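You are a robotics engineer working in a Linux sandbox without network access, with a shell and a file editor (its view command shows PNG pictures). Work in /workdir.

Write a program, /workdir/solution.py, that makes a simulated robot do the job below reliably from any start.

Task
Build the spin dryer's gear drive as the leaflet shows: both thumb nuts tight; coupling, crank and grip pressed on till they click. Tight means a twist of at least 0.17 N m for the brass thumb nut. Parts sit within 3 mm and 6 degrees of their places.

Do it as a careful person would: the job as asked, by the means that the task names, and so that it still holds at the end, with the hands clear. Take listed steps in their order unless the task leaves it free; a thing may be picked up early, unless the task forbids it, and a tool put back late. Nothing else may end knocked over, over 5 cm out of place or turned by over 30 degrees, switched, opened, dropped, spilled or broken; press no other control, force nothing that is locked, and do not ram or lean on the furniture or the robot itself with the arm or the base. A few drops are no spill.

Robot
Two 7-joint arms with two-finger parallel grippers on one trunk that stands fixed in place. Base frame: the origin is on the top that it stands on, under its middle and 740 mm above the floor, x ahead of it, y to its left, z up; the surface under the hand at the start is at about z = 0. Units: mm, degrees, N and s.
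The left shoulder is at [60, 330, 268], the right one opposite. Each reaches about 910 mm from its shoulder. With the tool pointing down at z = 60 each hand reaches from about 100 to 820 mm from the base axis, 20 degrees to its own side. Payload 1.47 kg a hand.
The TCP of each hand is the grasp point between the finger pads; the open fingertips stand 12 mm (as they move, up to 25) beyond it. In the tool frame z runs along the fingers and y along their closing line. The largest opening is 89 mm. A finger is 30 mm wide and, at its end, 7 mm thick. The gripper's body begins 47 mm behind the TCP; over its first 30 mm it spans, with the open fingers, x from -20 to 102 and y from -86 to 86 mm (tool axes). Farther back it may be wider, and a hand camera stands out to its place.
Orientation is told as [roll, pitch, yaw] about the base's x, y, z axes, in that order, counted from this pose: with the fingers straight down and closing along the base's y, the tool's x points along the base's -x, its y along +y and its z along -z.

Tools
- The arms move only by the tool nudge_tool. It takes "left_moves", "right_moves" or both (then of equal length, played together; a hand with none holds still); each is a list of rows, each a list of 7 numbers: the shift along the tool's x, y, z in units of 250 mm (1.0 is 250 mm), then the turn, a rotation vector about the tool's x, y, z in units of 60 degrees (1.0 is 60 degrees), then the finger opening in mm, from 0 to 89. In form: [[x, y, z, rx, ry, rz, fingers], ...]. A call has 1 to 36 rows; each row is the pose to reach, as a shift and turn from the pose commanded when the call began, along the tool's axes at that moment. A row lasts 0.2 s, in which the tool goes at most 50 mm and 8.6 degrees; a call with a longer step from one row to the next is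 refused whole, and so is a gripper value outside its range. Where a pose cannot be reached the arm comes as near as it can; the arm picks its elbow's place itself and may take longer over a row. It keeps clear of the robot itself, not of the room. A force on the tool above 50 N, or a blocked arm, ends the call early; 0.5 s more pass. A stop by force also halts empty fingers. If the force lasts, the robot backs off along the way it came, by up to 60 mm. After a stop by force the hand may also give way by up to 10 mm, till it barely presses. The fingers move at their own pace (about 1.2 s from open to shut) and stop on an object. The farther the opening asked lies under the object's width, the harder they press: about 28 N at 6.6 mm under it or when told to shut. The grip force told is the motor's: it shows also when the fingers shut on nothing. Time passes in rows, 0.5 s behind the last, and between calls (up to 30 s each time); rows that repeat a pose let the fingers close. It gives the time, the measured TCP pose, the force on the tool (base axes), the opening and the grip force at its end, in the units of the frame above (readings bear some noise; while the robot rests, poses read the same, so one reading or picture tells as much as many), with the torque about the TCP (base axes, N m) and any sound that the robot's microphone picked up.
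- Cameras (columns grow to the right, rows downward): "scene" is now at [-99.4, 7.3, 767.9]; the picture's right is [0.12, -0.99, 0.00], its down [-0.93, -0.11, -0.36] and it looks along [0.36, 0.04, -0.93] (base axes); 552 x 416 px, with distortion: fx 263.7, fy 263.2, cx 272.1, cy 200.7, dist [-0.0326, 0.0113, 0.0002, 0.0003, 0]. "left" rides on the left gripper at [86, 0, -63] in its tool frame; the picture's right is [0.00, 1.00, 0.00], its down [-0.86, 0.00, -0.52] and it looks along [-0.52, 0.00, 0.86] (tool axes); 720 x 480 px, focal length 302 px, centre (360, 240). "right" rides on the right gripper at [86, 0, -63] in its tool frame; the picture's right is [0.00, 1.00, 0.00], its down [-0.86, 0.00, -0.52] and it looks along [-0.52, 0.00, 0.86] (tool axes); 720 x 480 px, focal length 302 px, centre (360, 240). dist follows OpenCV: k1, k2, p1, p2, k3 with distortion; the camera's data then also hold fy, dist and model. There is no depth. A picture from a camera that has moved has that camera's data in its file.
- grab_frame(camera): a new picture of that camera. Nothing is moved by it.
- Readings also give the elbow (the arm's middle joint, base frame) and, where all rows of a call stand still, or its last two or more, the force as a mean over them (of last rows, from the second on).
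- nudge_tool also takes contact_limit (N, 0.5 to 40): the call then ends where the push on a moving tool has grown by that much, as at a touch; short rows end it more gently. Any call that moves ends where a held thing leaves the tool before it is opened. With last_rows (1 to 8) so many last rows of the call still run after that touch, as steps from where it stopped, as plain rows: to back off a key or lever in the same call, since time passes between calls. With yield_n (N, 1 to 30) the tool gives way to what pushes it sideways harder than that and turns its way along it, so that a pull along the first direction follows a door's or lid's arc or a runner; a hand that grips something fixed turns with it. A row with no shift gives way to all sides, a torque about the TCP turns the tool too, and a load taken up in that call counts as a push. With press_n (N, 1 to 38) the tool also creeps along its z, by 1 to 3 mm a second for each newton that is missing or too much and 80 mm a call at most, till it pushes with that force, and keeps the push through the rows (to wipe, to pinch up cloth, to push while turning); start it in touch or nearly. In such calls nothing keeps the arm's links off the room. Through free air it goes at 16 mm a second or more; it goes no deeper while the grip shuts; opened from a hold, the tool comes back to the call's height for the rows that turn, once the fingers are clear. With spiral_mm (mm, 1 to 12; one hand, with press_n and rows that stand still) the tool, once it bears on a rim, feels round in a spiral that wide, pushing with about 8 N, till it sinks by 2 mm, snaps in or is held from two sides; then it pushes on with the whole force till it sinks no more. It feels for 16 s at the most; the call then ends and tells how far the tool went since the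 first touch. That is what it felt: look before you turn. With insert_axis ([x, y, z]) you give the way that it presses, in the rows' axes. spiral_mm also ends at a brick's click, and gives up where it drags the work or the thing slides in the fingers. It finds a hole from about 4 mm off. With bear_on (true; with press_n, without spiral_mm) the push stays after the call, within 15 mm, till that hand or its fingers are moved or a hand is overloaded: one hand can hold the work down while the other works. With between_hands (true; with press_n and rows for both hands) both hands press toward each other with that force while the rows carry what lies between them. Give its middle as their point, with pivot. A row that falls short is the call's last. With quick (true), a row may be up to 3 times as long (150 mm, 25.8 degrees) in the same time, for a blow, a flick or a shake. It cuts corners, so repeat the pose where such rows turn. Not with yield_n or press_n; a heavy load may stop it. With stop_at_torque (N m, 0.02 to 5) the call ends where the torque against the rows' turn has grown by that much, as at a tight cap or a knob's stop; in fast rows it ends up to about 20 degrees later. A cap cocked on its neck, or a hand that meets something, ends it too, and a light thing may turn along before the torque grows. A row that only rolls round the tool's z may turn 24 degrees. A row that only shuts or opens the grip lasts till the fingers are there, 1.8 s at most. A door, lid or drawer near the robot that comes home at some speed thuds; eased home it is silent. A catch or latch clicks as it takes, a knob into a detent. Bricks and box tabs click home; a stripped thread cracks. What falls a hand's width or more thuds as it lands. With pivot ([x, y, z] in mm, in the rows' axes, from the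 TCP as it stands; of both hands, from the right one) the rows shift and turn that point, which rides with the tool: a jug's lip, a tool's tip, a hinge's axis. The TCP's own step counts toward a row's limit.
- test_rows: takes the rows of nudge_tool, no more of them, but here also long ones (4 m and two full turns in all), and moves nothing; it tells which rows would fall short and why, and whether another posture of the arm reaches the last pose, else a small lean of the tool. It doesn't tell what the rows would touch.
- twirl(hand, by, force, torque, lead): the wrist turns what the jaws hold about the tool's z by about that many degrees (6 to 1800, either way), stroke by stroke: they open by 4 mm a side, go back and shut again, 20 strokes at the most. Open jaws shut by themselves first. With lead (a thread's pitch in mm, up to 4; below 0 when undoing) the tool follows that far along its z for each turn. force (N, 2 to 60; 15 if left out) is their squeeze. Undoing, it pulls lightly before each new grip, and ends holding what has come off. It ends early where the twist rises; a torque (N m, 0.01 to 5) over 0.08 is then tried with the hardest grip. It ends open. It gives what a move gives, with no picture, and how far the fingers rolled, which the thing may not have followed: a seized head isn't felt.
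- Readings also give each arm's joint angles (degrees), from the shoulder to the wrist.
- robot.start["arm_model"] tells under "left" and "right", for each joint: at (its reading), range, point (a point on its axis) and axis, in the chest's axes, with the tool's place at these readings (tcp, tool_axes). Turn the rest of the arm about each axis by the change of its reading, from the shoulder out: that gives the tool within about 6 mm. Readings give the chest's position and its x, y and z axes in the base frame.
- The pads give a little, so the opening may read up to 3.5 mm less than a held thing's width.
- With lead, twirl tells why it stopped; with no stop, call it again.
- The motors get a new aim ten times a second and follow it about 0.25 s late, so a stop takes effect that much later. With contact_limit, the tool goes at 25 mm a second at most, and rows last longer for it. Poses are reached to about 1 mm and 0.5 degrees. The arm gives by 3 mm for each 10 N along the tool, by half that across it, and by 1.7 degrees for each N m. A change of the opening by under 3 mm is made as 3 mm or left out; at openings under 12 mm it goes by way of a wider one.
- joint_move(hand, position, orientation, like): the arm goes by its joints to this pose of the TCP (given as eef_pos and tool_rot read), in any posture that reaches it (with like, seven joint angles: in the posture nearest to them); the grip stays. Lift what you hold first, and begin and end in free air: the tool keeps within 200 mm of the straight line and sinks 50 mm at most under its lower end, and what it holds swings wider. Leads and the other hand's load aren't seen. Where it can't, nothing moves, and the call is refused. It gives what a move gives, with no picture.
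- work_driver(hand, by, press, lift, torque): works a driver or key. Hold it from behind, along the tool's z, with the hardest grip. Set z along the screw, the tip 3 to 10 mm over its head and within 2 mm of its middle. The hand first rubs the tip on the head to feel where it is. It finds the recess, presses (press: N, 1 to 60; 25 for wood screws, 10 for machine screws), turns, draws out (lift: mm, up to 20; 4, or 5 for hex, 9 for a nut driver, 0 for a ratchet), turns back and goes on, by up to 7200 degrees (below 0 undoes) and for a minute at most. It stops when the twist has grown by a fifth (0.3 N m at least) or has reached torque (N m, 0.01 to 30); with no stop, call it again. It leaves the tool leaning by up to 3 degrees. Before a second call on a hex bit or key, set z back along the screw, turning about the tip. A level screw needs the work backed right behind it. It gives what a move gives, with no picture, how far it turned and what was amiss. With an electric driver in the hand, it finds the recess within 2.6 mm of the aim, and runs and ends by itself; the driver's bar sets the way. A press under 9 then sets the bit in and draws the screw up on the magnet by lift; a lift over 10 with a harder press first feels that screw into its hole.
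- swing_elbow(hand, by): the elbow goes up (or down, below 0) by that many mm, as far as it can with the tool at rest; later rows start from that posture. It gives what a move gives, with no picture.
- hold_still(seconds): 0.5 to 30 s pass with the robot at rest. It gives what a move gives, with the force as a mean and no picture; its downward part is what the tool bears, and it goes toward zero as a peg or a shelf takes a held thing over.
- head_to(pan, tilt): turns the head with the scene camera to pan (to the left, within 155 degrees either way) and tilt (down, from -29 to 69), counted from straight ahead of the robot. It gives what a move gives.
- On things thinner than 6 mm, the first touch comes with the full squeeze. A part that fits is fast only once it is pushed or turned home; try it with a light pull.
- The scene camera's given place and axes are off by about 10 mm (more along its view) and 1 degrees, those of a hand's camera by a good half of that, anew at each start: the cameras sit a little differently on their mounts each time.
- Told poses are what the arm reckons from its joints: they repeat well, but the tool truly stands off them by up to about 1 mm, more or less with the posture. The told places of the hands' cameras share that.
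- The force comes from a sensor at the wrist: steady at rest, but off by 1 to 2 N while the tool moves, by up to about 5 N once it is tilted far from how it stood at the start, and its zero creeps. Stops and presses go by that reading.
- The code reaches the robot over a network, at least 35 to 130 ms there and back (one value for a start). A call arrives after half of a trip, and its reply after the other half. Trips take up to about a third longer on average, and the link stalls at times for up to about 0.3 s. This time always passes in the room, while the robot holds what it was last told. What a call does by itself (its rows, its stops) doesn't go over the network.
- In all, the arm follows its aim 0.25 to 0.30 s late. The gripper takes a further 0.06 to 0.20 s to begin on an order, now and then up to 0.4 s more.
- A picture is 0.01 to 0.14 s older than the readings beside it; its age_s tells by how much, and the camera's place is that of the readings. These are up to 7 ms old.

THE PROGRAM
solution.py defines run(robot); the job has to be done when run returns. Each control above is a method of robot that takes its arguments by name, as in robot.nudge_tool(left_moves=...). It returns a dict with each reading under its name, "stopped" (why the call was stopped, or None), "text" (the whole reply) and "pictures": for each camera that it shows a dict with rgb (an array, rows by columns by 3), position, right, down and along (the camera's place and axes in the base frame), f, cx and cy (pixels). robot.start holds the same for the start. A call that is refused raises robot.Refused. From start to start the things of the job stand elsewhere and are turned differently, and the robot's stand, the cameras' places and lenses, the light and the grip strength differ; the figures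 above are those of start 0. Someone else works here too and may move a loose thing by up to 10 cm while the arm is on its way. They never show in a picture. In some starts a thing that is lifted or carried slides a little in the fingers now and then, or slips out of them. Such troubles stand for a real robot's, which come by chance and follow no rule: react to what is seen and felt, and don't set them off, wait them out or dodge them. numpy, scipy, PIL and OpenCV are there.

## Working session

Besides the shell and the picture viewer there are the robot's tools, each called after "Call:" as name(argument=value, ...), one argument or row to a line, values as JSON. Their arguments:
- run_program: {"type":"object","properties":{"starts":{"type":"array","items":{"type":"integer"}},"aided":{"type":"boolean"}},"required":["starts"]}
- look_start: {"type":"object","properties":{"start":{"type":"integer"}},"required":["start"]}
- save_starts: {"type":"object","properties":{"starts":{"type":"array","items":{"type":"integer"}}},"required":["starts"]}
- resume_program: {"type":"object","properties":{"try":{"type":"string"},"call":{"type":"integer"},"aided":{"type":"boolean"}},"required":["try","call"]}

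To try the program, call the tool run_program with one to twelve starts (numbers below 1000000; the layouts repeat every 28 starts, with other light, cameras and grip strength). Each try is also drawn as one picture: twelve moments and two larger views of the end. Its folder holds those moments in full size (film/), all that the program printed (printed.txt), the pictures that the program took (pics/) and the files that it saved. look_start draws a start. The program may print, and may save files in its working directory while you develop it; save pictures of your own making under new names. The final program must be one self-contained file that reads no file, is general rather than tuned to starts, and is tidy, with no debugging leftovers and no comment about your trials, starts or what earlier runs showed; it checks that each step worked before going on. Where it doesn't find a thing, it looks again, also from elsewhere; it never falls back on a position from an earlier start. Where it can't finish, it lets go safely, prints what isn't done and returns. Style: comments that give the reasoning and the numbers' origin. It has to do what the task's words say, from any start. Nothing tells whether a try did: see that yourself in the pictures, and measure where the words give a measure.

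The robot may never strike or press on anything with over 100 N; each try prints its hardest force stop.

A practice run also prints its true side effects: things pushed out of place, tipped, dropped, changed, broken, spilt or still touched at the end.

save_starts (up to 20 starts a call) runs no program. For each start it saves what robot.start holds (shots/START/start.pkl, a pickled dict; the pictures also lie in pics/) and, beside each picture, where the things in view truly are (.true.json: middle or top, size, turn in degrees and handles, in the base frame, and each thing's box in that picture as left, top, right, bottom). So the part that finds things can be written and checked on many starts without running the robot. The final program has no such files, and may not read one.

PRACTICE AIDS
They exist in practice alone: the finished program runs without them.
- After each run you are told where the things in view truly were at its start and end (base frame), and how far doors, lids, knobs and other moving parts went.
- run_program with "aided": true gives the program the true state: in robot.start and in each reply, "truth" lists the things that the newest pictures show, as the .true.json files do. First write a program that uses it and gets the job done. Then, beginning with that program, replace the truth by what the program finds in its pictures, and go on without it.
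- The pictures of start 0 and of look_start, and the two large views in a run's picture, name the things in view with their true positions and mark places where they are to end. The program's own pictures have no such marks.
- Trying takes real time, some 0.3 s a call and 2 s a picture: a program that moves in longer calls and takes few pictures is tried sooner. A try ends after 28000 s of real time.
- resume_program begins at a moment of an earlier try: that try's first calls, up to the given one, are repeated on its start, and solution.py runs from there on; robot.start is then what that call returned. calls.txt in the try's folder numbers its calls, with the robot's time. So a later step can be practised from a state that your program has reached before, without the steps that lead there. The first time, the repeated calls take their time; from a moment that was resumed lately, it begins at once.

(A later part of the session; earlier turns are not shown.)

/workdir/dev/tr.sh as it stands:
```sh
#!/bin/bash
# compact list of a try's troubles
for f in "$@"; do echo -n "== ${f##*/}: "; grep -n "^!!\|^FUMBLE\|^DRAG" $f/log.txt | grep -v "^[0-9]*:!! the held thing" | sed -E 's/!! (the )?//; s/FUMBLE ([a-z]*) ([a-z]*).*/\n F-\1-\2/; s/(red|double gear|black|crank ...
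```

Call:
run_program(
  starts=[1,2,3,19,6,11,12,7],
  aided=true,
)

```text
start 1: the program ran to its end; ended at 2175 s after 977 calls; force stops 0; side effects: none; picture: runs/036_start1/film.png
truly, at the start (base frame, mm): red pinion middle [210.0, 21.0, 28.0], turned 56.0 degrees; white double gear middle [392.0, -36.0, 16.0], turned -170.0 degrees; black spacer middle [493.0, -64.0, 7.0], turned -14.0 degrees; yellow crank gear middle [209.0, -224.0, 31.0], turned -54.0 degrees; silver bridge plate middle [458.0, -390.0, 18.0], turned -115.0 degrees; brass thumb nut middle [223.0, -70.0, 7.0], turned -159.0 degrees; brass thumb nut middle [402.0, -582.0, 7.0], turned -51.0 degrees; green coupling middle [308.0, -539.0, 8.0], turned 175.0 degrees; grey crank middle [223.0, -392.0, 11.0], turned 142.0 degrees; black crank grip middle [245.0, -672.0, 11.0], turned -25.0 degrees; yellow spares bin middle [366.0, 294.0, 35.0], turned -84.0 degrees; yellow spares bin middle [586.0, 296.0, 35.0], turned -89.0 degrees; gear drive leaflet middle [646.0, -358.0, 133.0], turned -86.0 degrees
truly, at the end (base frame, mm): red pinion middle [348.0, -308.0, 40.0], turned -66.0 degrees; white double gear middle [347.0, -274.0, 28.0], turned -86.0 degrees; yellow crank gear middle [344.0, -237.0, 54.0], turned 35.0 degrees; silver bridge plate middle [347.0, -267.0, 49.0], turned -87.0 degrees; brass thumb nut middle [351.0, -356.0, 58.0], turned 125.0 degrees; brass thumb nut middle [342.0, -180.0, 59.0], turned -57.0 degrees; green coupling middle [348.0, -308.0, 68.0], turned 82.0 degrees; grey crank middle [342.0, -205.0, 92.0], turned -85.0 degrees; black crank grip middle [339.0, -173.0, 103.0], turned -139.0 degrees; bridge rest middle [470.0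, -365.0, 7.0], turned -110.0 degrees; yellow spares bin middle [586.0, 296.0, 35.0], turned -89.0 degrees; gear drive leaflet middle [646.0, -358.0, 133.0], turned -86.0 degrees; yellow spares bin middle [366.0, 294.0, 35.0], turned -84.0 degrees
done: 10 troubles 30 cpu 331

start 2: the program ran to its end; ended at 1735 s after 830 calls; force stops 0; side effects: none; picture: runs/036_start2/film.png
truly, at the start (base frame, mm): white double gear middle [398.0, -92.0, 16.0], turned 24.0 degrees; black spacer middle [399.0, -8.0, 7.0], turned -98.0 degrees; yellow crank gear middle [235.0, 43.0, 31.0], turned 91.0 degrees; silver bridge plate middle [289.0, -434.0, 18.0], turned -93.0 degrees; brass thumb nut middle [360.0, -279.0, 7.0], turned 177.0 degrees; brass thumb nut middle [332.0, -189.0, 7.0], turned 67.0 degrees; green coupling middle [211.0, -325.0, 8.0], turned -1.0 degrees; grey crank middle [96.0, -83.0, 11.0], turned -78.0 degrees; black crank grip middle [170.0, -147.0, 11.0], turned 3.0 degrees; gear drive leaflet middle [576.0, -123.0, 133.0], turned -96.0 degrees; bridge rest middle [289.0, -436.0, 7.0], turned -93.0 degrees
truly, at the end (base frame, mm): red pinion middle [250.0, -210.0, 40.0], turned -77.0 degrees; white double gear middle [254.0, -177.0, 28.0], turned -24.0 degrees; yellow crank gear middle [259.0, -140.0, 54.0], turned -34.0 degrees; silver bridge plate middle [255.0, -171.0, 48.0], turned -98.0 degrees; brass thumb nut middle [244.0, -258.0, 58.0], turned 164.0 degrees; brass thumb nut middle [266.0, -83.0, 58.0], turned 143.0 degrees; green coupling middle [250.0, -210.0, 67.0], turned -157.0 degrees; grey crank middle [265.0, -109.0, 92.0], turned -99.0 degrees; black crank grip middle [270.0, -78.0, 103.0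], turned -135.0 degrees; gear drive leaflet middle [576.0, -123.0, 133.0], turned -96.0 degrees; bridge rest middle [289.0, -436.0, 7.0], turned -93.0 degrees
done: 10 troubles 24 cpu 294

start 3: the program ran to its end; ended at 2041 s after 976 calls; force stops 0; side effects: none; picture: runs/036_start3/film.png
truly, at the start (base frame, mm): red pinion middle [104.0, -87.0, 28.0], turned -59.0 degrees; white double gear middle [179.0, 375.0, 16.0], turned -85.0 degrees; black spacer middle [170.0, 32.0, 7.0], turned 162.0 degrees; yellow crank gear middle [173.0, 263.0, 31.0], turned 106.0 degrees; silver bridge plate middle [310.0, -170.0, 18.0], turned -73.0 degrees; brass thumb nut middle [347.0, 98.0, 7.0], turned 168.0 degrees; brass thumb nut middle [245.0, -263.0, 7.0], turned 166.0 degrees; green coupling middle [116.0, 6.0, 8.0], turned 25.0 degrees; grey crank middle [187.0, -111.0, 11.0], turned -50.0 degrees; black crank grip middle [314.0, -323.0, 11.0], turned -93.0 degrees; yellow spares bin middle [377.0, -507.0, 35.0], turned -87.0 degrees; yellow spares bin middle [592.0, -455.0, 35.0], turned -81.0 degrees; gear drive leaflet middle [550.0, 77.0, 133.0], turned -76.0 degrees; bridge rest middle [311.0, -173.0, 7.0], turned -73.0 degrees
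truly, at the end (base frame, mm): red pinion middle [241.0, 9.0, 40.0], turned 95.0 degrees; white double gear middle [236.0, 42.0, 28.0], turned -10.0 degrees; yellow crank gear middle [231.0, 79.0, 54.0], turned 104.0 degrees; silver bridge plate middle [235.0, 49.0, 48.0], turned -82.0 degrees; brass thumb nut middle [222.0, 135.0, 58.0], turned 43.0 degrees; brass thumb nut middle [248.0, -39.0, 58.0], turned -171.0 degrees; green coupling middle [241.0, 9.0, 68.0], turned -105.0 degrees; grey crank middle [225.0, 110.0, 92.0], turned -81.0 degrees; black crank grip middle [220.0, 142.0, 103.0], turned -58.0 degrees; gear drive leaflet middle [550.0, 77.0, 133.0], turned -76.0 degrees; bridge rest middle [311.0, -173.0, 7.0], turned -73.0 degrees; yellow spares bin middle [203.0, 610.0, 35.0], turned -79.0 degrees
done: 10 troubles 17 cpu 305

start 19: the program ran to its end; ended at 720 s after 339 calls; force stops 0; side effects: none; picture: runs/036_start19/film.png
truly, at the start (base frame, mm): red pinion middle [236.0, -111.0, 28.0], turned 142.0 degrees; white double gear middle [40.0, 128.0, 16.0], turned -156.0 degrees; black spacer middle [108.0, -135.0, 7.0], turned 125.0 degrees; yellow crank gear middle [89.0, 36.0, 31.0], turned 30.0 degrees; silver bridge plate middle [355.0, -153.0, 18.0], turned -40.0 degrees; brass thumb nut middle [497.0, -208.0, 7.0], turned -45.0 degrees; brass thumb nut middle [345.0, 98.0, 7.0], turned 78.0 degrees; green coupling middle [270.0, -216.0, 8.0], turned 53.0 degrees; grey crank middle [74.0, -215.0, 11.0], turned 114.0 degrees; black crank grip middle [439.0, -73.0, 11.0], turned 122.0 degrees; yellow spares bin middle [563.0, -429.0, 35.0], turned -63.0 degrees; gear drive leaflet middle [483.0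, 182.0, 133.0], turned -65.0 degrees; bridge rest middle [357.0, -155.0, 7.0], turned -40.0 degrees; yellow spares bin middle [740.0, -297.0, 35.0], turned -57.0 degrees
truly, at the end (base frame, mm): red pinion middle [233.0, -9.0, 40.0], turned -71.0 degrees; white double gear middle [216.0, 19.0, 28.0], turned -44.0 degrees; yellow crank gear middle [197.0, 50.0, 54.0], turned -92.0 degrees; silver bridge plate middle [212.0, 24.0, 49.0], turned -59.0 degrees; brass thumb nut middle [497.0, -208.0, 7.0], turned -45.0 degrees; brass thumb nut middle [345.0, 98.0, 7.0], turned 78.0 degrees; green coupling middle [270.0, -216.0, 8.0], turned 53.0 degrees; grey crank middle [123.0, -205.0, 19.0], turned 119.0 degrees; black crank grip middle [439.0, -73.0, 11.0], turned 122.0 degrees; bridge rest middle [357.0, -154.0, 7.0], turned -40.0 degrees; yellow spares bin middle [563.0, -429.0, 35.0], turned -63.0 degrees; gear drive leaflet middle [483.0, 182.0, 133.0], turned -65.0 degrees; yellow spares bin middle [740.0, -297.0, 35.0], turned -57.0 degrees
done: 5 troubles 16 cpu 163

start 6: the program ran to its end; ended at 1541 s after 737 calls; force stops 0; side effects: none; picture: runs/036_start6/film.png
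truly, at the start (base frame, mm): red pinion middle [395.0, -112.0, 28.0], turned 104.0 degrees; white double gear middle [28.0, -88.0, 16.0], turned 80.0 degrees; black spacer middle [77.0, 112.0, 7.0], turned 45.0 degrees; yellow crank gear middle [274.0, 232.0, 31.0], turned 157.0 degrees; silver bridge plate middle [352.0, -272.0, 18.0], turned -98.0 degrees; brass thumb nut middle [236.0, -315.0, 7.0], turned 0.0 degrees; brass thumb nut middle [489.0, -273.0, 7.0], turned 137.0 degrees; green coupling middle [206.0, -76.0, 8.0], turned -167.0 degrees; grey crank middle [386.0, -3.0, 11.0], turned -166.0 degrees; black crank grip middle [142.0, -230.0, 11.0], turned -10.0 degrees; gear drive leaflet middle [561.0, 28.0, 133.0], turned -71.0 degrees; bridge rest middle [352.0, -274.0, 7.0], turned -98.0 degrees; yellow spares bin middle [483.0, -601.0, 35.0], turned -82.0 degrees; yellow spares bin middle [692.0, -530.0, 35.0], turned -76.0 degrees
truly, at the end (base frame, mm): red pinion middle [301.0, -99.0, 40.0], turned -120.0 degrees; white double gear middle [293.0, -67.0, 28.0], turned -147.0 degrees; yellow crank gear middle [285.0, -30.0, 54.0], turned -74.0 degrees; silver bridge plate middle [292.0, -60.0, 48.0], turned -76.0 degrees; brass thumb nut middle [312.0, -146.0, 58.0], turned 17.0 degrees; brass thumb nut middle [271.0, 25.0, 58.0], turned -35.0 degrees; green coupling middle [301.0, -99.0, 67.0], turned 110.0 degrees; grey crank middle [279.0, 1.0, 92.0], turned -79.0 degrees; black crank grip middle [273.0, 33.0, 103.0], turned -100.0 degrees; yellow spares bin middle [426.0, 537.0, 35.0], turned -79.0 degrees; gear drive leaflet middle [561.0, 28.0, 133.0], turned -71.0 degrees; yellow spares bin middle [210.0, 496.0, 35.0], turned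 -74.0 degrees; bridge rest middle [353.0, -274.0, 7.0], turned -97.0 degrees
done: 10 troubles 21 cpu 215

start 11: the program ran to its end; ended at 1939 s after 947 calls; force stops 0; side effects: none; picture: runs/036_start11/film.png
truly, at the start (base frame, mm): red pinion middle [382.0, -377.0, 28.0], turned -57.0 degrees; white double gear middle [175.0, -173.0, 16.0], turned -175.0 degrees; black spacer middle [273.0, -127.0, 7.0], turned -138.0 degrees; yellow crank gear middle [334.0, -28.0, 31.0], turned 134.0 degrees; silver bridge plate middle [316.0, -519.0, 18.0], turned -87.0 degrees; brass thumb nut middle [384.0, -218.0, 7.0], turned -153.0 degrees; brass thumb nut middle [190.0, -393.0, 7.0], turned 21.0 degrees; green coupling middle [205.0, -546.0, 8.0], turned 32.0 degrees; grey crank middle [30.0, -546.0, 11.0], turned 47.0 degrees; black crank grip middle [417.0, -299.0, 11.0], turned -118.0 degrees; gear drive leaflet middle [590.0, -194.0, 133.0], turned -95.0 degrees
truly, at the end (base frame, mm): red pinion middle [296.0, -310.0, 40.0], turned -31.0 degrees; white double gear middle [294.0, -276.0, 28.0], turned -165.0 degrees; yellow crank gear middle [291.0, -239.0, 54.0], turned -27.0 degrees; silver bridge plate middle [294.0, -269.0, 48.0], turned -85.0 degrees; brass thumb nut middle [286.0, -182.0, 58.0], turned -80.0 degrees; brass thumb nut middle [300.0, -358.0, 58.0], turned -38.0 degrees; green coupling middle [296.0, -310.0, 67.0], turned -178.0 degrees; grey crank middle [289.0, -207.0, 92.0], turned -87.0 degrees; black crank grip middle [287.0, -175.0, 103.0], turned 4.0 degrees; gear drive leaflet middle [590.0, -194.0, 133.0], turned -95.0 degrees; bridge rest middle [316.0, -522.0, 7.0], turned -87.0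 degrees; yellow spares bin middle [517.0, 300.0, 35.0], turned -87.0 degrees
done: 10 troubles 20 cpu 258

start 12: the program ran to its end; ended at 1635 s after 769 calls; force stops 0; side effects: none; picture: runs/036_start12/film.png
truly, at the start (base frame, mm): red pinion middle [225.0, -163.0, 28.0], turned -145.0 degrees; white double gear middle [337.0, -106.0, 16.0], turned 156.0 degrees; black spacer middle [408.0, -216.0, 7.0], turned -13.0 degrees; yellow crank gear middle [212.0, -26.0, 31.0], turned -113.0 degrees; silver bridge plate middle [356.0, -493.0, 18.0], turned -88.0 degrees; brass thumb nut middle [421.0, -267.0, 7.0], turned 1.0 degrees; green coupling middle [388.0, -351.0, 8.0], turned 143.0 degrees; grey crank middle [206.0, -544.0, 11.0], turned -48.0 degrees; black crank grip middle [152.0, -190.0, 11.0], turned 122.0 degrees; bridge rest middle [356.0, -496.0, 7.0], turned -88.0 degrees; gear drive leaflet middle [585.0, -284.0, 133.0], turned -99.0 degrees
truly, at the end (base frame, mm): red pinion middle [295.0, -309.0, 40.0], turned -28.0 degrees; white double gear middle [299.0, -276.0, 28.0], turned -21.0 degrees; yellow crank gear middle [305.0, -240.0, 54.0], turned 26.0 degrees; silver bridge plate middle [300.0, -270.0, 48.0], turned -98.0 degrees; brass thumb nut middle [288.0, -357.0, 58.0], turned -137.0 degrees; brass thumb nut middle [313.0, -183.0, 58.0], turned 38.0 degrees; green coupling middle [295.0, -309.0, 68.0], turned -97.0 degrees; grey crank middle [308.0, -209.0, 93.0], turned -97.0 degrees; black crank grip middle [312.0, -177.0, 104.0], turned -75.0 degrees; gear drive leaflet middle [585.0, -284.0, 133.0], turned -99.0 degrees; yellow spares bin middle [647.0, 236.0, 35.0], turned -100.0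 degrees; bridge rest middle [357.0, -496.0, 7.0], turned -87.0 degrees; yellow spares bin middle [431.0, 277.0, 35.0], turned -95.0 degrees
done: 10 troubles 21 cpu 239

start 7: the program ran to its end; ended at 1577 s after 698 calls; force stops 0; side effects: none; picture: runs/036_start7/film.png
truly, at the start (base frame, mm): red pinion middle [453.0, -376.0, 28.0], turned 99.0 degrees; white double gear middle [187.0, -297.0, 16.0], turned 117.0 degrees; black spacer middle [256.0, -160.0, 7.0], turned 86.0 degrees; yellow crank gear middle [332.0, -124.0, 31.0], turned 112.0 degrees; silver bridge plate middle [352.0, -523.0, 18.0], turned -81.0 degrees; brass thumb nut middle [440.0, -297.0, 7.0], turned 103.0 degrees; brass thumb nut middle [227.0, -487.0, 7.0], turned -173.0 degrees; green coupling middle [387.0, -653.0, 8.0], turned -91.0 degrees; grey crank middle [217.0, -414.0, 11.0], turned 173.0 degrees; black crank grip middle [128.0, -476.0, 11.0], turned 50.0 degrees; yellow spares bin middle [543.0, 266.0, 35.0], turned -88.0 degrees
truly, at the end (base frame, mm): red pinion middle [316.0, -342.0, 40.0], turned 174.0 degrees; white double gear middle [314.0, -309.0, 28.0], turned 18.0 degrees; yellow crank gear middle [311.0, -273.0, 54.0], turned 30.0 degrees; silver bridge plate middle [313.0, -302.0, 49.0], turned -86.0 degrees; brass thumb nut middle [323.0, -233.0, 17.0], turned -80.0 degrees; brass thumb nut middle [307.0, -214.0, 59.0], turned 174.0 degrees; green coupling middle [387.0, -653.0, 8.0], turned -91.0 degrees; grey crank middle [217.0, -414.0, 11.0], turned 173.0 degrees; black crank grip middle [128.0, -476.0, 11.0], turned 50.0 degrees; yellow spares bin middle [543.0, 266.0, 35.0], turned -88.0 degrees
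done: 6 troubles 20 cpu 414
```

```bash
cd /workdir; dev/tr.sh runs/036_start* | sed 's/[0-9]*:[a-z ]*slipped;//g'
```

```text
== 036_start1: 51: F-pinion-over;81:DRAG pinion;125:DRAG pinion;146:there is no room to look from several sides;172:DRAG pinion;190:there is no room to look from several sides;204:DRAG pinion;227:DRAG pinion;258:right hand stop the force on the tool changed by as much as was as;378: F-white-over;480: F-yellow-over;586: F-bridge-rise;649:right arm stop the held thing left the tool;668:nut otherwise;679:nut otherwise;698:right arm stop the held thing left the tool;729: F-nut-over;899: F-nut-over;976: F-coupling-mid;995:coupling otherwise;1074: F-crank-mid;1173: F-grip-entry;1195:crank grip otherwise;
== 036_start11: 82: F-white-rise;161: F-spacer-entry;200:DRAG spacer;286: F-yellow-mid;393: F-bridge-over;428: F-nut-mid;460:DRAG nut;466:nut otherwise;681:nut gone;706: F-nut-entry;860: F-coupling-rise;1032:crank grip otherwise;1051: F-grip-mid;1153:crank grip is not on its pin;
== 036_start12: 45: F-pinion-mid;314: F-bridge-entry;405: F-nut-mid;512: F-nut-rise;523:there is no room to look from several sides;584:left arm stop the held thing left the tool;607:nut otherwise;728: F-coupling-over;894: F-grip-over;932:right arm stop the held thing left the tool;962:right arm stop the held thing left the tool;
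== 036_start19: 41: F-pinion-mid;109: F-white-rise;173: F-spacer-rise;242: F-yellow-rise;377: F-bridge-mid;405:DRAG bridge;465:no hand can get to the nut's place;466:no hand can get to the nut's place;467:no hand can get to the nut's place;468:no hand can get to the nut's place;469:no hand can get to the nut's place;470:no hand can get to the nut's place;
== 036_start2: 56: F-pinion-mid;202: F-white-entry;328: F-spacer-mid;400: F-yellow-rise;465: F-bridge-entry;547:nut gone;567: F-nut-rise;680: F-nut-rise;734:nut otherwise;741:nut gone;847: F-coupling-mid;872:right hand stop the force on the tool changed by as much as was as;956: F-crank-rise;1026: F-grip-entry;
== 036_start3: 61: F-pinion-mid;406: F-white-mid;564: F-bridge-entry;662: F-nut-mid;719:nut otherwise;727:nut gone;916: F-coupling-rise;1051: F-crank-mid;1142:crank grip otherwise;1164: F-grip-over;
== 036_start6: 56: F-pinion-mid;184: F-white-over;249: F-spacer-rise;351: F-bridge-entry;446: F-nut-rise;556: F-nut-entry;636: F-coupling-entry;758:fingers missed the crank;774:fingers missed the crank;789:fingers missed the crank;814: F-crank-mid;910: F-grip-mid;
== 036_start7: 48: F-pinion-over;165:white gone;332: F-nut-mid;418:right arm stop the held thing left the tool;520: F-nut-mid;551:right arm stop the held thing left the tool;577:DRAG nut;578:no hand can get at the nut;601:DRAG nut;602:no hand can get at the nut;632:nut gone;687:nut gone;726:DRAG nut;727:no hand can get at the nut;779:DRAG nut;780:no hand can get at the nut;860:not found: nut;884:DRAG nut;885:no hand can get at the nut;909:DRAG nut;910:no hand can get at the nut;
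```

```bash
cd /workdir && grep -n -v "^#" runs/036_start19/log.txt | awk -F: '$1>=377 && $1<=467' | cut -c1-165; sed -n 748,792p runs/036_start6/log.txt | grep -v "grab_\|joint" | cut -c1-190
```

```text
377:FUMBLE bridge mid [239. -15. 159.]
380:!! the held thing left the tool
381:!! the silver bridge plate slipped out of the fingers
382:CIRCLE [239. -15. 159.]
396:  FREE bridge 0.61 [293.5  13.3  11.6] y-65.2 t162.3 on base [51.8 63.3 11.5] y-6.9 t162.3 TRUTH d[-0.4 -0.1  0.2] y-65.0 t162 z[0.0, 17.0] 14s
405:DRAG bridge
410:  seen bridge [291.8  12.5   4.9] y-65.3 t17.7 d [0.2 0.1] m0.74 TRUTH d[-0.2 -0.   0.2] y-65.0 t162 z[0.0, 17.0]
416:CIRCLE [317.  38.   8.]
430:  FREE bridge 0.58 [316.1  30.2   0. ] y-63.3 t0.0 on base [49.3 91.4 -0. ] y-5.1 t0.0 TRUTH d[-0.9 -0.8 -0.5] y-63.0 t180 z[0.0, 7.0] 13s
431:TAKE bridge left [ 0.   0.  26.6] lean 0 rate 14.6 cpu 155
438:  seen bridge [317.2  30.4   0. ] y-63.2 t0.0 d [1.1 0.2] m0.72 TRUTH d[ 0.2 -0.6 -0.5] y-63.0 t180 z[0.0, 7.0]
441:  seen bridge [317.3  29.8   0. ] y-63.3 t0.0 d [ 0.  -0.6] m0.73 TRUTH d[ 0.3 -1.2 -0.5] y-63.0 t180 z[0.0, 7.0]
447:  held [-0.2 -0.  26. ] m0.77 TRUTH d[  0.3  -0.  -80.5] y-63.0 t180 z[80.0, 87.0]
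448:MOUNT bridge spin 0 rate 19.8
452:  load [-0.2  0.  25.7] [-0. -0.  0.] m0.71 TRUTH d[ 0.5 -0.6  0.2] y-58.0 t180 z[97.0, 105.0]
453:  base [213.2  24.1   0.1] y-58.3 t0.0 m0.47 pinion:-14(0.66) white:-14(0.18) yellow:25(0.51)
456:  insert to z 70.4
459:  gap 0.3 side [-1.4 -0.4]
463:  base [213.2  23.9   0. ] y-58.3 t0.0 m0.65 pinion:-14(0.46) white:-14(0.12) yellow:24(0.48)
464:  INSPECT bridge [-0.4 -0.1  3.8] y-0.4 t0.0 m0.86 TRUTH d[0.9 0.2 2.9] y-59.0 t180 z[45.0, 52.0]
465:!! no hand can get to the brass thumb nut's place
466:!! no hand can get to the brass thumb nut's place
467:!! no hand can get to the brass thumb nut's place
  seen crank [359.8 -24.7  12. ] y13.2 t90.0 d [-1.5  3.9] m0.35 TRUTH d[-11.4  -3.8  -0.5] y-167.0 t90 z[-4.0, 26.0]
#556 nudge l19[-17.5 -4 78.1 -0.1 -0.1 0 25.9] contact_limit=8 | t1198 378.4 -15.3 29.9 / 0 25 -166.5 F -0.2 -0.4 -0.7 Tz 0.04 w 26.4 0.1   
  seen crank [360.  -24.5  12. ] y13.2 t90.0 d [0.2 0.2] m0.33 TRUTH d[-11.2  -3.6  -0.5] y-167.0 t90 z[-4.0, 26.0]
#558 nudge l3[-0.1 -0.7 -0.1 -0.1 0 0.2 25.9] contact_limit=8 | t1200 378.3 -14 29.9 / 0 25 -167 F 0 -0.6 -0.8 Tz 0.06 w 26.4 0.1   
#559 nudge l1[0 0 0 0 0 0 0] | t1201 378.3 -14.1 29.8 / 0 25 -167 F 0.1 -0.8 -0.8 Tz 0.06 w 12.0 28.2   
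!! the fingers missed the grey crank
#560 nudge l1[0 0 0 0 0 0 20] | t1202 378.3 -14.1 29.8 / 0 25 -167 F 0 -0.8 -0.8 Tz 0.07 w 20.4 0.1   
#561 nudge l8[16.9 0 -76.4 0 0 0 20] | t1205 361.8 -18 106.4 / 0 25 -167.1 F 0 -0.1 -0.9 Tz 0.03 w 20.4 0.0   
TAKE crank right [ 18.9 -19.    5.4] lean 90 rate 3.6 cpu 170
#562 nudge r1[0 0 0 0 0 0 25.9] | t1208 382.9 -261.4 209.9 / 0.1 -0.1 162.1 F 0.6 0.6 0.2 Tz -0.03 w 25.6 0.1   
  seen crank [364.2 -23.4  12. ] y13.7 t90.0 d [4.3 1.1] m0.45 TRUTH d[-7.1 -1.3 -0.5] y-166.0 t90 z[-4.0, 26.0]
#568 nudge r19[-12.8 0.1 80 0.3 0 -0.5 25.9] contact_limit=8 | t1220 382.7 -14.1 30.1 / 0 24.9 -166 F 0.9 0.3 0 Tz -0.05 w 25.6 0.0   
  seen crank [363.1 -23.   12. ] y13.3 t90.0 d [-1.2  0.4] m0.42 TRUTH d[-8.2 -1.1 -0.5] y-166.0 t90 z[-4.0, 26.0]
#570 nudge r3[-1.2 -1.3 -0.4 -0.3 0.1 0.6 25.9] contact_limit=8 | t1221 381.7 -12.2 29.9 / 0 24.9 -166.9 F 1 -0.1 -0.1 Tz -0.03 w 25.6 0.0   
#571 nudge r1[0 0 0 0 0 0 0] | t1223 381.7 -12.2 29.8 / 0 24.9 -166.9 F 1 -0.1 -0.1 Tz -0.03 w 12.0 28.3   
!! the fingers missed the grey crank
#572 nudge r1[0 0 0 0 0 0 20] | t1224 381.8 -12.2 29.8 / 0 24.9 -166.9 F 1 0.2 0 Tz -0.05 w 20.4 0.2   
#573 nudge r8[16.8 0 -76.3 0 0 0 20] | t1226 364.7 -16.8 106.3 / -0.1 25 -166.9 F 0.9 0.3 -0.2 Tz -0.05 w 20.4 0.0   
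TAKE crank left [ 18.9 -19.    5.4] lean 90 rate 0.7 cpu 172
#574 nudge l1[0 0 0 0 0 0 25.9] | t1228 453.1 155 349.7 / -0.1 0 -54 F 0.4 -0.2 -0.5 Tz 0.02 w 25.2 0.0   
  seen crank [366.2 -23.5  12. ] y13.7 t90.0 d [ 3.2 -0.5] m0.51 TRUTH d[-5.2 -1.4 -0.5] y-166.0 t90 z[-4.0, 26.0]
#579 nudge l19[-14.5 1 79.7 0.3 0 -0.3 25.9] contact_limit=8 | t1240 384.3 -13.2 29.7 / 0.1 24.9 -166.6 F 0.1 -0.2 -0.6 Tz 0.02 w 25.2 0.1   
  seen crank [366.4 -23.6  12. ] y13.6 t90.0 d [ 0.1 -0.2] m0.47 TRUTH d[-5.  -1.6 -0.5] y-166.0 t90 z[-4.0, 26.0]
#581 nudge l3[0.1 0.5 -0.2 0.2 0.1 -0.2 25.9] contact_limit=8 | t1241 384.6 -14 29.4 / 0.1 24.9 -166.1 F 0 -0.5 -0.5 Tz 0.05 w 25.2 0.1   
#582 nudge l1[0 0 0 0 0 0 0] | t1243 384.8 -13.4 29.5 / -0.2 25 -166.1 F -0.2 -0.5 -1.1 Tz 0.05 w 12.0 27.7   
!! the fingers missed the grey crank
#583 nudge l1[0 0 0 0 0 0 20] | t1244 384.8 -13.4 29.5 / -0.2 25 -166.1 F -0.1 -0.7 -1.1 Tz 0.05 w 20.4 0.0   
#584 nudge l8[17.1 -0.1 -76.9 0 0 0 20] | t1246 368.1 -18.1 106.7 / -0.2 25 -166.1 F 0.1 -0.1 -1 Tz 0.02 w 20.4 0.1   
```

```bash
cd /workdir && grep -n -v "^#" runs/036_start7/log.txt | awk -F: '$1>=549 && $1<=604' | cut -c1-165; grep -n -v "^#" runs/036_start1/log.txt | awk -F: '$1>=51 && $1<=290' | grep "FREE\|DRAG\|TAKE\|!!" | cut -c1-165; ls runs/036_start7/*free.png | tail -12 | head -3
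```

```text
549:SETDOWN nut right
551:!! the right arm did not get there: stopped (right hand): the held thing left the tool; the commanded pose is now the measured one
552:!! the brass thumb nut slipped out of the fingers
553:CIRCLE [ 371. -215.  145.]
564:  FREE nut 0.44 [ 323.7 -232.4    9.1] y-158.0 t2.3 on base [-68.   15.7   9.1] y-72.3 t2.3 TRUTH d[ 1.   0.6 -1.4] y-80.0 t0 z[10.0, 23.0] 5s
577:DRAG nut
578:!! no hand can get at the brass thumb nut
579:CIRCLE [ 324. -232.    9.]
589:  FREE nut 0.54 [ 323.7 -232.6    9. ] y-18.2 t2.7 on base [-67.8  15.6   9. ] y67.5 t2.7 TRUTH d[ 1.   0.4 -1.5] y-80.0 t0 z[10.0, 23.0] 5s
601:DRAG nut
602:!! no hand can get at the brass thumb nut
603:CIRCLE [ 325. -233.   27.]
54:!! the held thing left the tool
55:!! the red pinion slipped out of the fingers
66:  FREE pinion 0.35 [ 179.9 -369.3   11.6] y173.2 t98.5 on base [  92.  -170.9   11.6] y-100.0 t98.5 TRUTH d[-0.8 -0.8 -0.5] y-6.0 t98 z[-9.0, 24.0] 5s
81:DRAG pinion
107:  FREE pinion 0.47 [ 179.8 -370.9   11.6] y174.2 t98.5 on base [  93.6 -171.1   11.6] y-99.1 t98.5 TRUTH d[ 0.6 -1.4  0.5] y-4.0 t98 z[-9.0, 24.0] 3s
125:DRAG pinion
146:!! there is no room to look from several sides
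159:  FREE pinion 0.52 [ 173.2 -366.3   11.6] y170.7 t98.5 on base [  88.6 -177.4   11.6] y-102.6 t98.5 TRUTH d[-0.3  0.1 -0.5] y-2.0 t98 z[-11.0, 26.0] 5s
172:DRAG pinion
190:!! there is no room to look from several sides
200:  FREE pinion 0.55 [ 174.1 -366.    11.6] y171.4 t98.5 on base [  88.4 -176.6   11.6] y-101.9 t98.5 TRUTH d[ 0.2  0.4 -0.5] y-3.0 t98 z[-11.0, 26.0] 4s
204:DRAG pinion
223:  FREE pinion 0.58 [ 176.3 -365.1   11.6] y177.7 t98.5 on base [  87.6 -174.3   11.6] y-95.5 t98.5 TRUTH d[ 1.4 -0.4 -0.5] y2.0 t98 z[-11.0, 26.0] 3s
227:DRAG pinion
246:  FREE pinion 0.59 [ 180.8 -365.5   11.6] y179.8 t98.5 on base [  88.2 -169.9   11.6] y-93.5 t98.5 TRUTH d[ 1.9 -0.8  0.5] y1.0 t98 z[-9.0, 24.0] 3s
250:TAKE pinion right [ 0.  22.8 -3.1] lean 140 rate 3.8 cpu 99
258:!! the right hand did not get there: stopped in row 18 (right hand): the force on the tool changed by as much as was asked; the commanded pose now lies on the ro
264:TAKE pinion right [ 0.  22.8 -3.1] lean 140 rate 2.4 cpu 105
runs/036_start7/468_nut_free.png
runs/036_start7/476_nut_free.png
runs/036_start7/485_nut_free.png
```

View /workdir/runs/036_start7/468_nut_free.png

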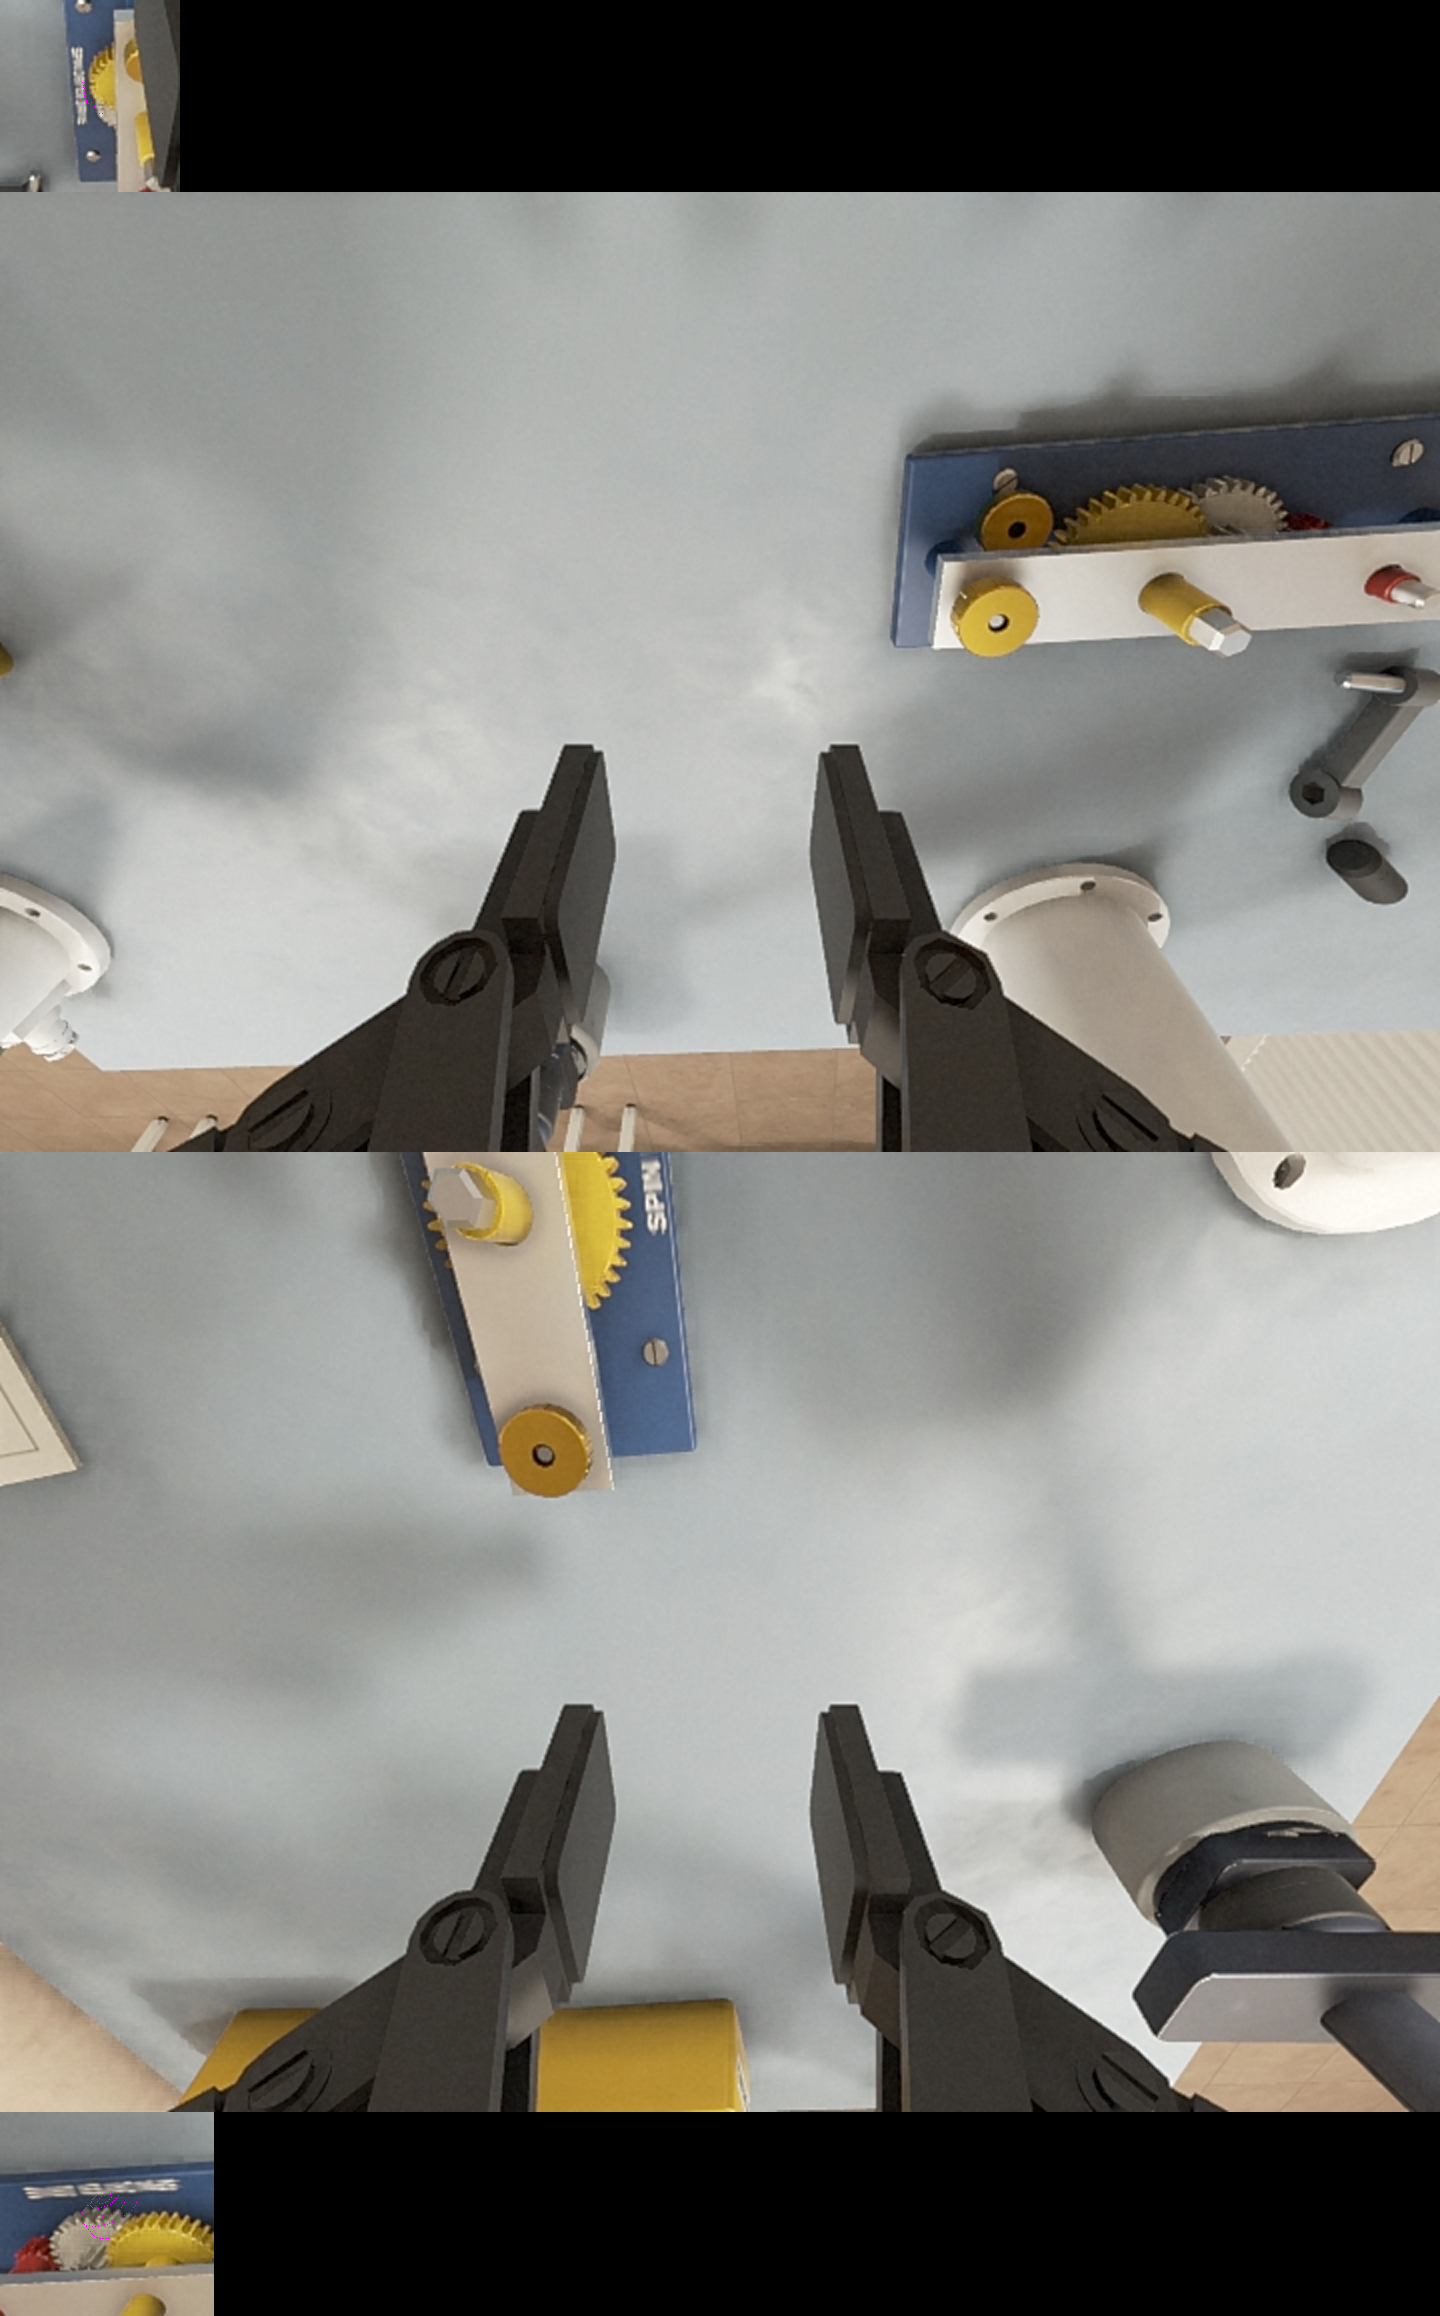

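```bash
cd /workdir && sed -n '81,94p;204,213p' runs/036_start1/log.txt | grep -v "grab_" | cut -c1-230; ls runs/036_start7/*nut_free.png | xargs -n1 basename | tr '\n' ' '
```

```text
DRAG pinion
#69 nudge l1[0 0 0 0 0 0 0] | t150 15.1 -97.3 149.6 / -0.2 0.2 -126 F 0.1 -0.4 -0.4 Tz -0.01 w 0.0 22.7   
#70 joint hand=right | t154 522.7 -61.6 295.5 / -0.1 0 135 F -0.2 -0.4 -0.3 Tz 0.01 w 50.4 0.0 q 29 11 1 92 0 77 75  
#71 joint hand=right | t155 599.4 -330.2 349.9 / 0 -0.3 90.1 F -0.4 -0.1 0.2 Tz 0.02 w 50.4 0.0 q 1 13 -1 81 0 86 90  
#72 joint hand=right | t157 461.5 -690.1 349.3 / 0.1 -0.3 48.3 F -0.1 0.2 -0.2 Tz 0.01 w 50.4 0.0 q -39 13 -3 81 1 86 89  
#73 joint hand=right | t159 115.4 -866.3 349.5 / 0.2 -0.3 6.1 F 0.1 -0.3 0 Tz 0.01 w 50.4 0.0 q -82 13 -3 81 1 86 89  
#74 joint hand=right | t161 -257.1 -765.3 349.6 / 0.1 -0.2 -35.7 F -0.4 0.1 -0.1 Tz 0.0 w 50.4 0.0 q -122 13 -5 81 1 86 89  
#75 joint hand=right | t162 -467.7 -440.6 349.8 / 0.1 -0.3 -78 F -0.2 0 -0.3 Tz 0.01 w 50.4 0.1 q -164 13 -5 81 1 86 89  
#76 joint hand=left | t164 227.3 -183.6 149.6 / 0 0 -162.2 F 0.3 -0.1 -0.3 Tz 0.0 w 0.0 23.2 q 70 18 2 107 -1 55 90  
#77 joint hand=left | t167 198.8 -343.4 132 / 19.9 0 110 F 0.6 -0.1 0.1 Tz -0.01 w 0.0 22.9 q 72 50 1 62 21 69 -5  
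  seen pinion [ 181.4 -369.8   11.6] y173.1 t98.5 d [ 1.5 -0.5] m0.55 TRUTH d[ 0.7 -1.4 -0.5] y-6.0 t98 z[-9.0, 24.0]
#79 nudge l18[1 -15 78.2 -0.1 0 0.1 0] contact_limit=8 | t172 187.2 -348.2 53.7 / 19.9 0.1 110.1 F 0.1 -0.3 0 Tz -0.01 w 0.0 23.4   
#80 nudge l16[0 -6.8 18.8 0 0 0 0] contact_limit=2 | t174 187.6 -348.9 43.2 / 19.9 0 110.1 F 0.3 -0.1 0.5 Tz -0.02 w 0.0 22.4  STOP row 10 (left hand): touch 
DRAG pinion
#176 nudge l1[0 0 0 0 0 0 0] | t393 420.7 -72 350 / -0.1 -0.2 -78.1 F 0 -0.5 -0.1 Tz 0.0 w 0.0 22.8   
#177 joint hand=left | t397 193.6 -340.8 132.2 / 20.2 -0.2 110 F 0 -0.3 -0.1 Tz -0.01 w 0.0 22.6 q 72 49 0 63 22 69 -5  
  seen pinion [ 174.9 -367.3   11.6] y171.4 t98.5 d [ 0.9 -1.3] m0.57 TRUTH d[ 1.  -1.  -0.5] y-3.0 t98 z[-11.0, 26.0]
#179 nudge l18[1.2 -14.8 78.5 0.2 0.2 0 0] contact_limit=8 | t402 181.8 -346.6 53 / 20 0.2 110.1 F 0.1 -0.6 0.2 Tz -0.02 w 0.0 22.2   
#180 nudge l16[-0.1 -6.8 18.8 0 0 0 0] contact_limit=2 | t405 182 -346.6 41.6 / 20 0.2 110 F 0.3 -0.1 0.7 Tz -0.01 w 0.0 22.5  STOP row 11 (left hand): touch 
#181 nudge l12[-14.8 -29.8 -10.9 0 0 0 0] press_n=3 | t408 202 -322.9 26.9 / 20 0.1 110 F -0.1 -0.2 0.1 Tz 0.0 w 0.0 22.3   
#182 nudge l1[0 0 0 0 0 0 8] | t409 202.4 -323.2 27.6 / 20 0.2 110.1 F 0.4 -0.3 0.8 Tz -0.01 w 7.9 0.1   
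#183 nudge l9[0.2 18.2 -103 0 0 0 8] | t411 218.9 -317.1 131 / 20 0.2 110.1 F 0.2 -0.2 -0.1 Tz -0.01 w 7.9 0.1   
243_nut_free.png 305_nut_free.png 382_nut_free.png 404_nut_free.png 425_nut_free.png 445_nut_free.png 454_nut_free.png 468_nut_free.png 476_nut_free.png 485_nut_free.png 523_nut_free.png 551_nut_free.png 559_nut_free.png 568_nut_free.png 593_nut_free.png 602_nut_free.png 610_nut_free.png 664_nut_free.png 685_nut_free.png 
```

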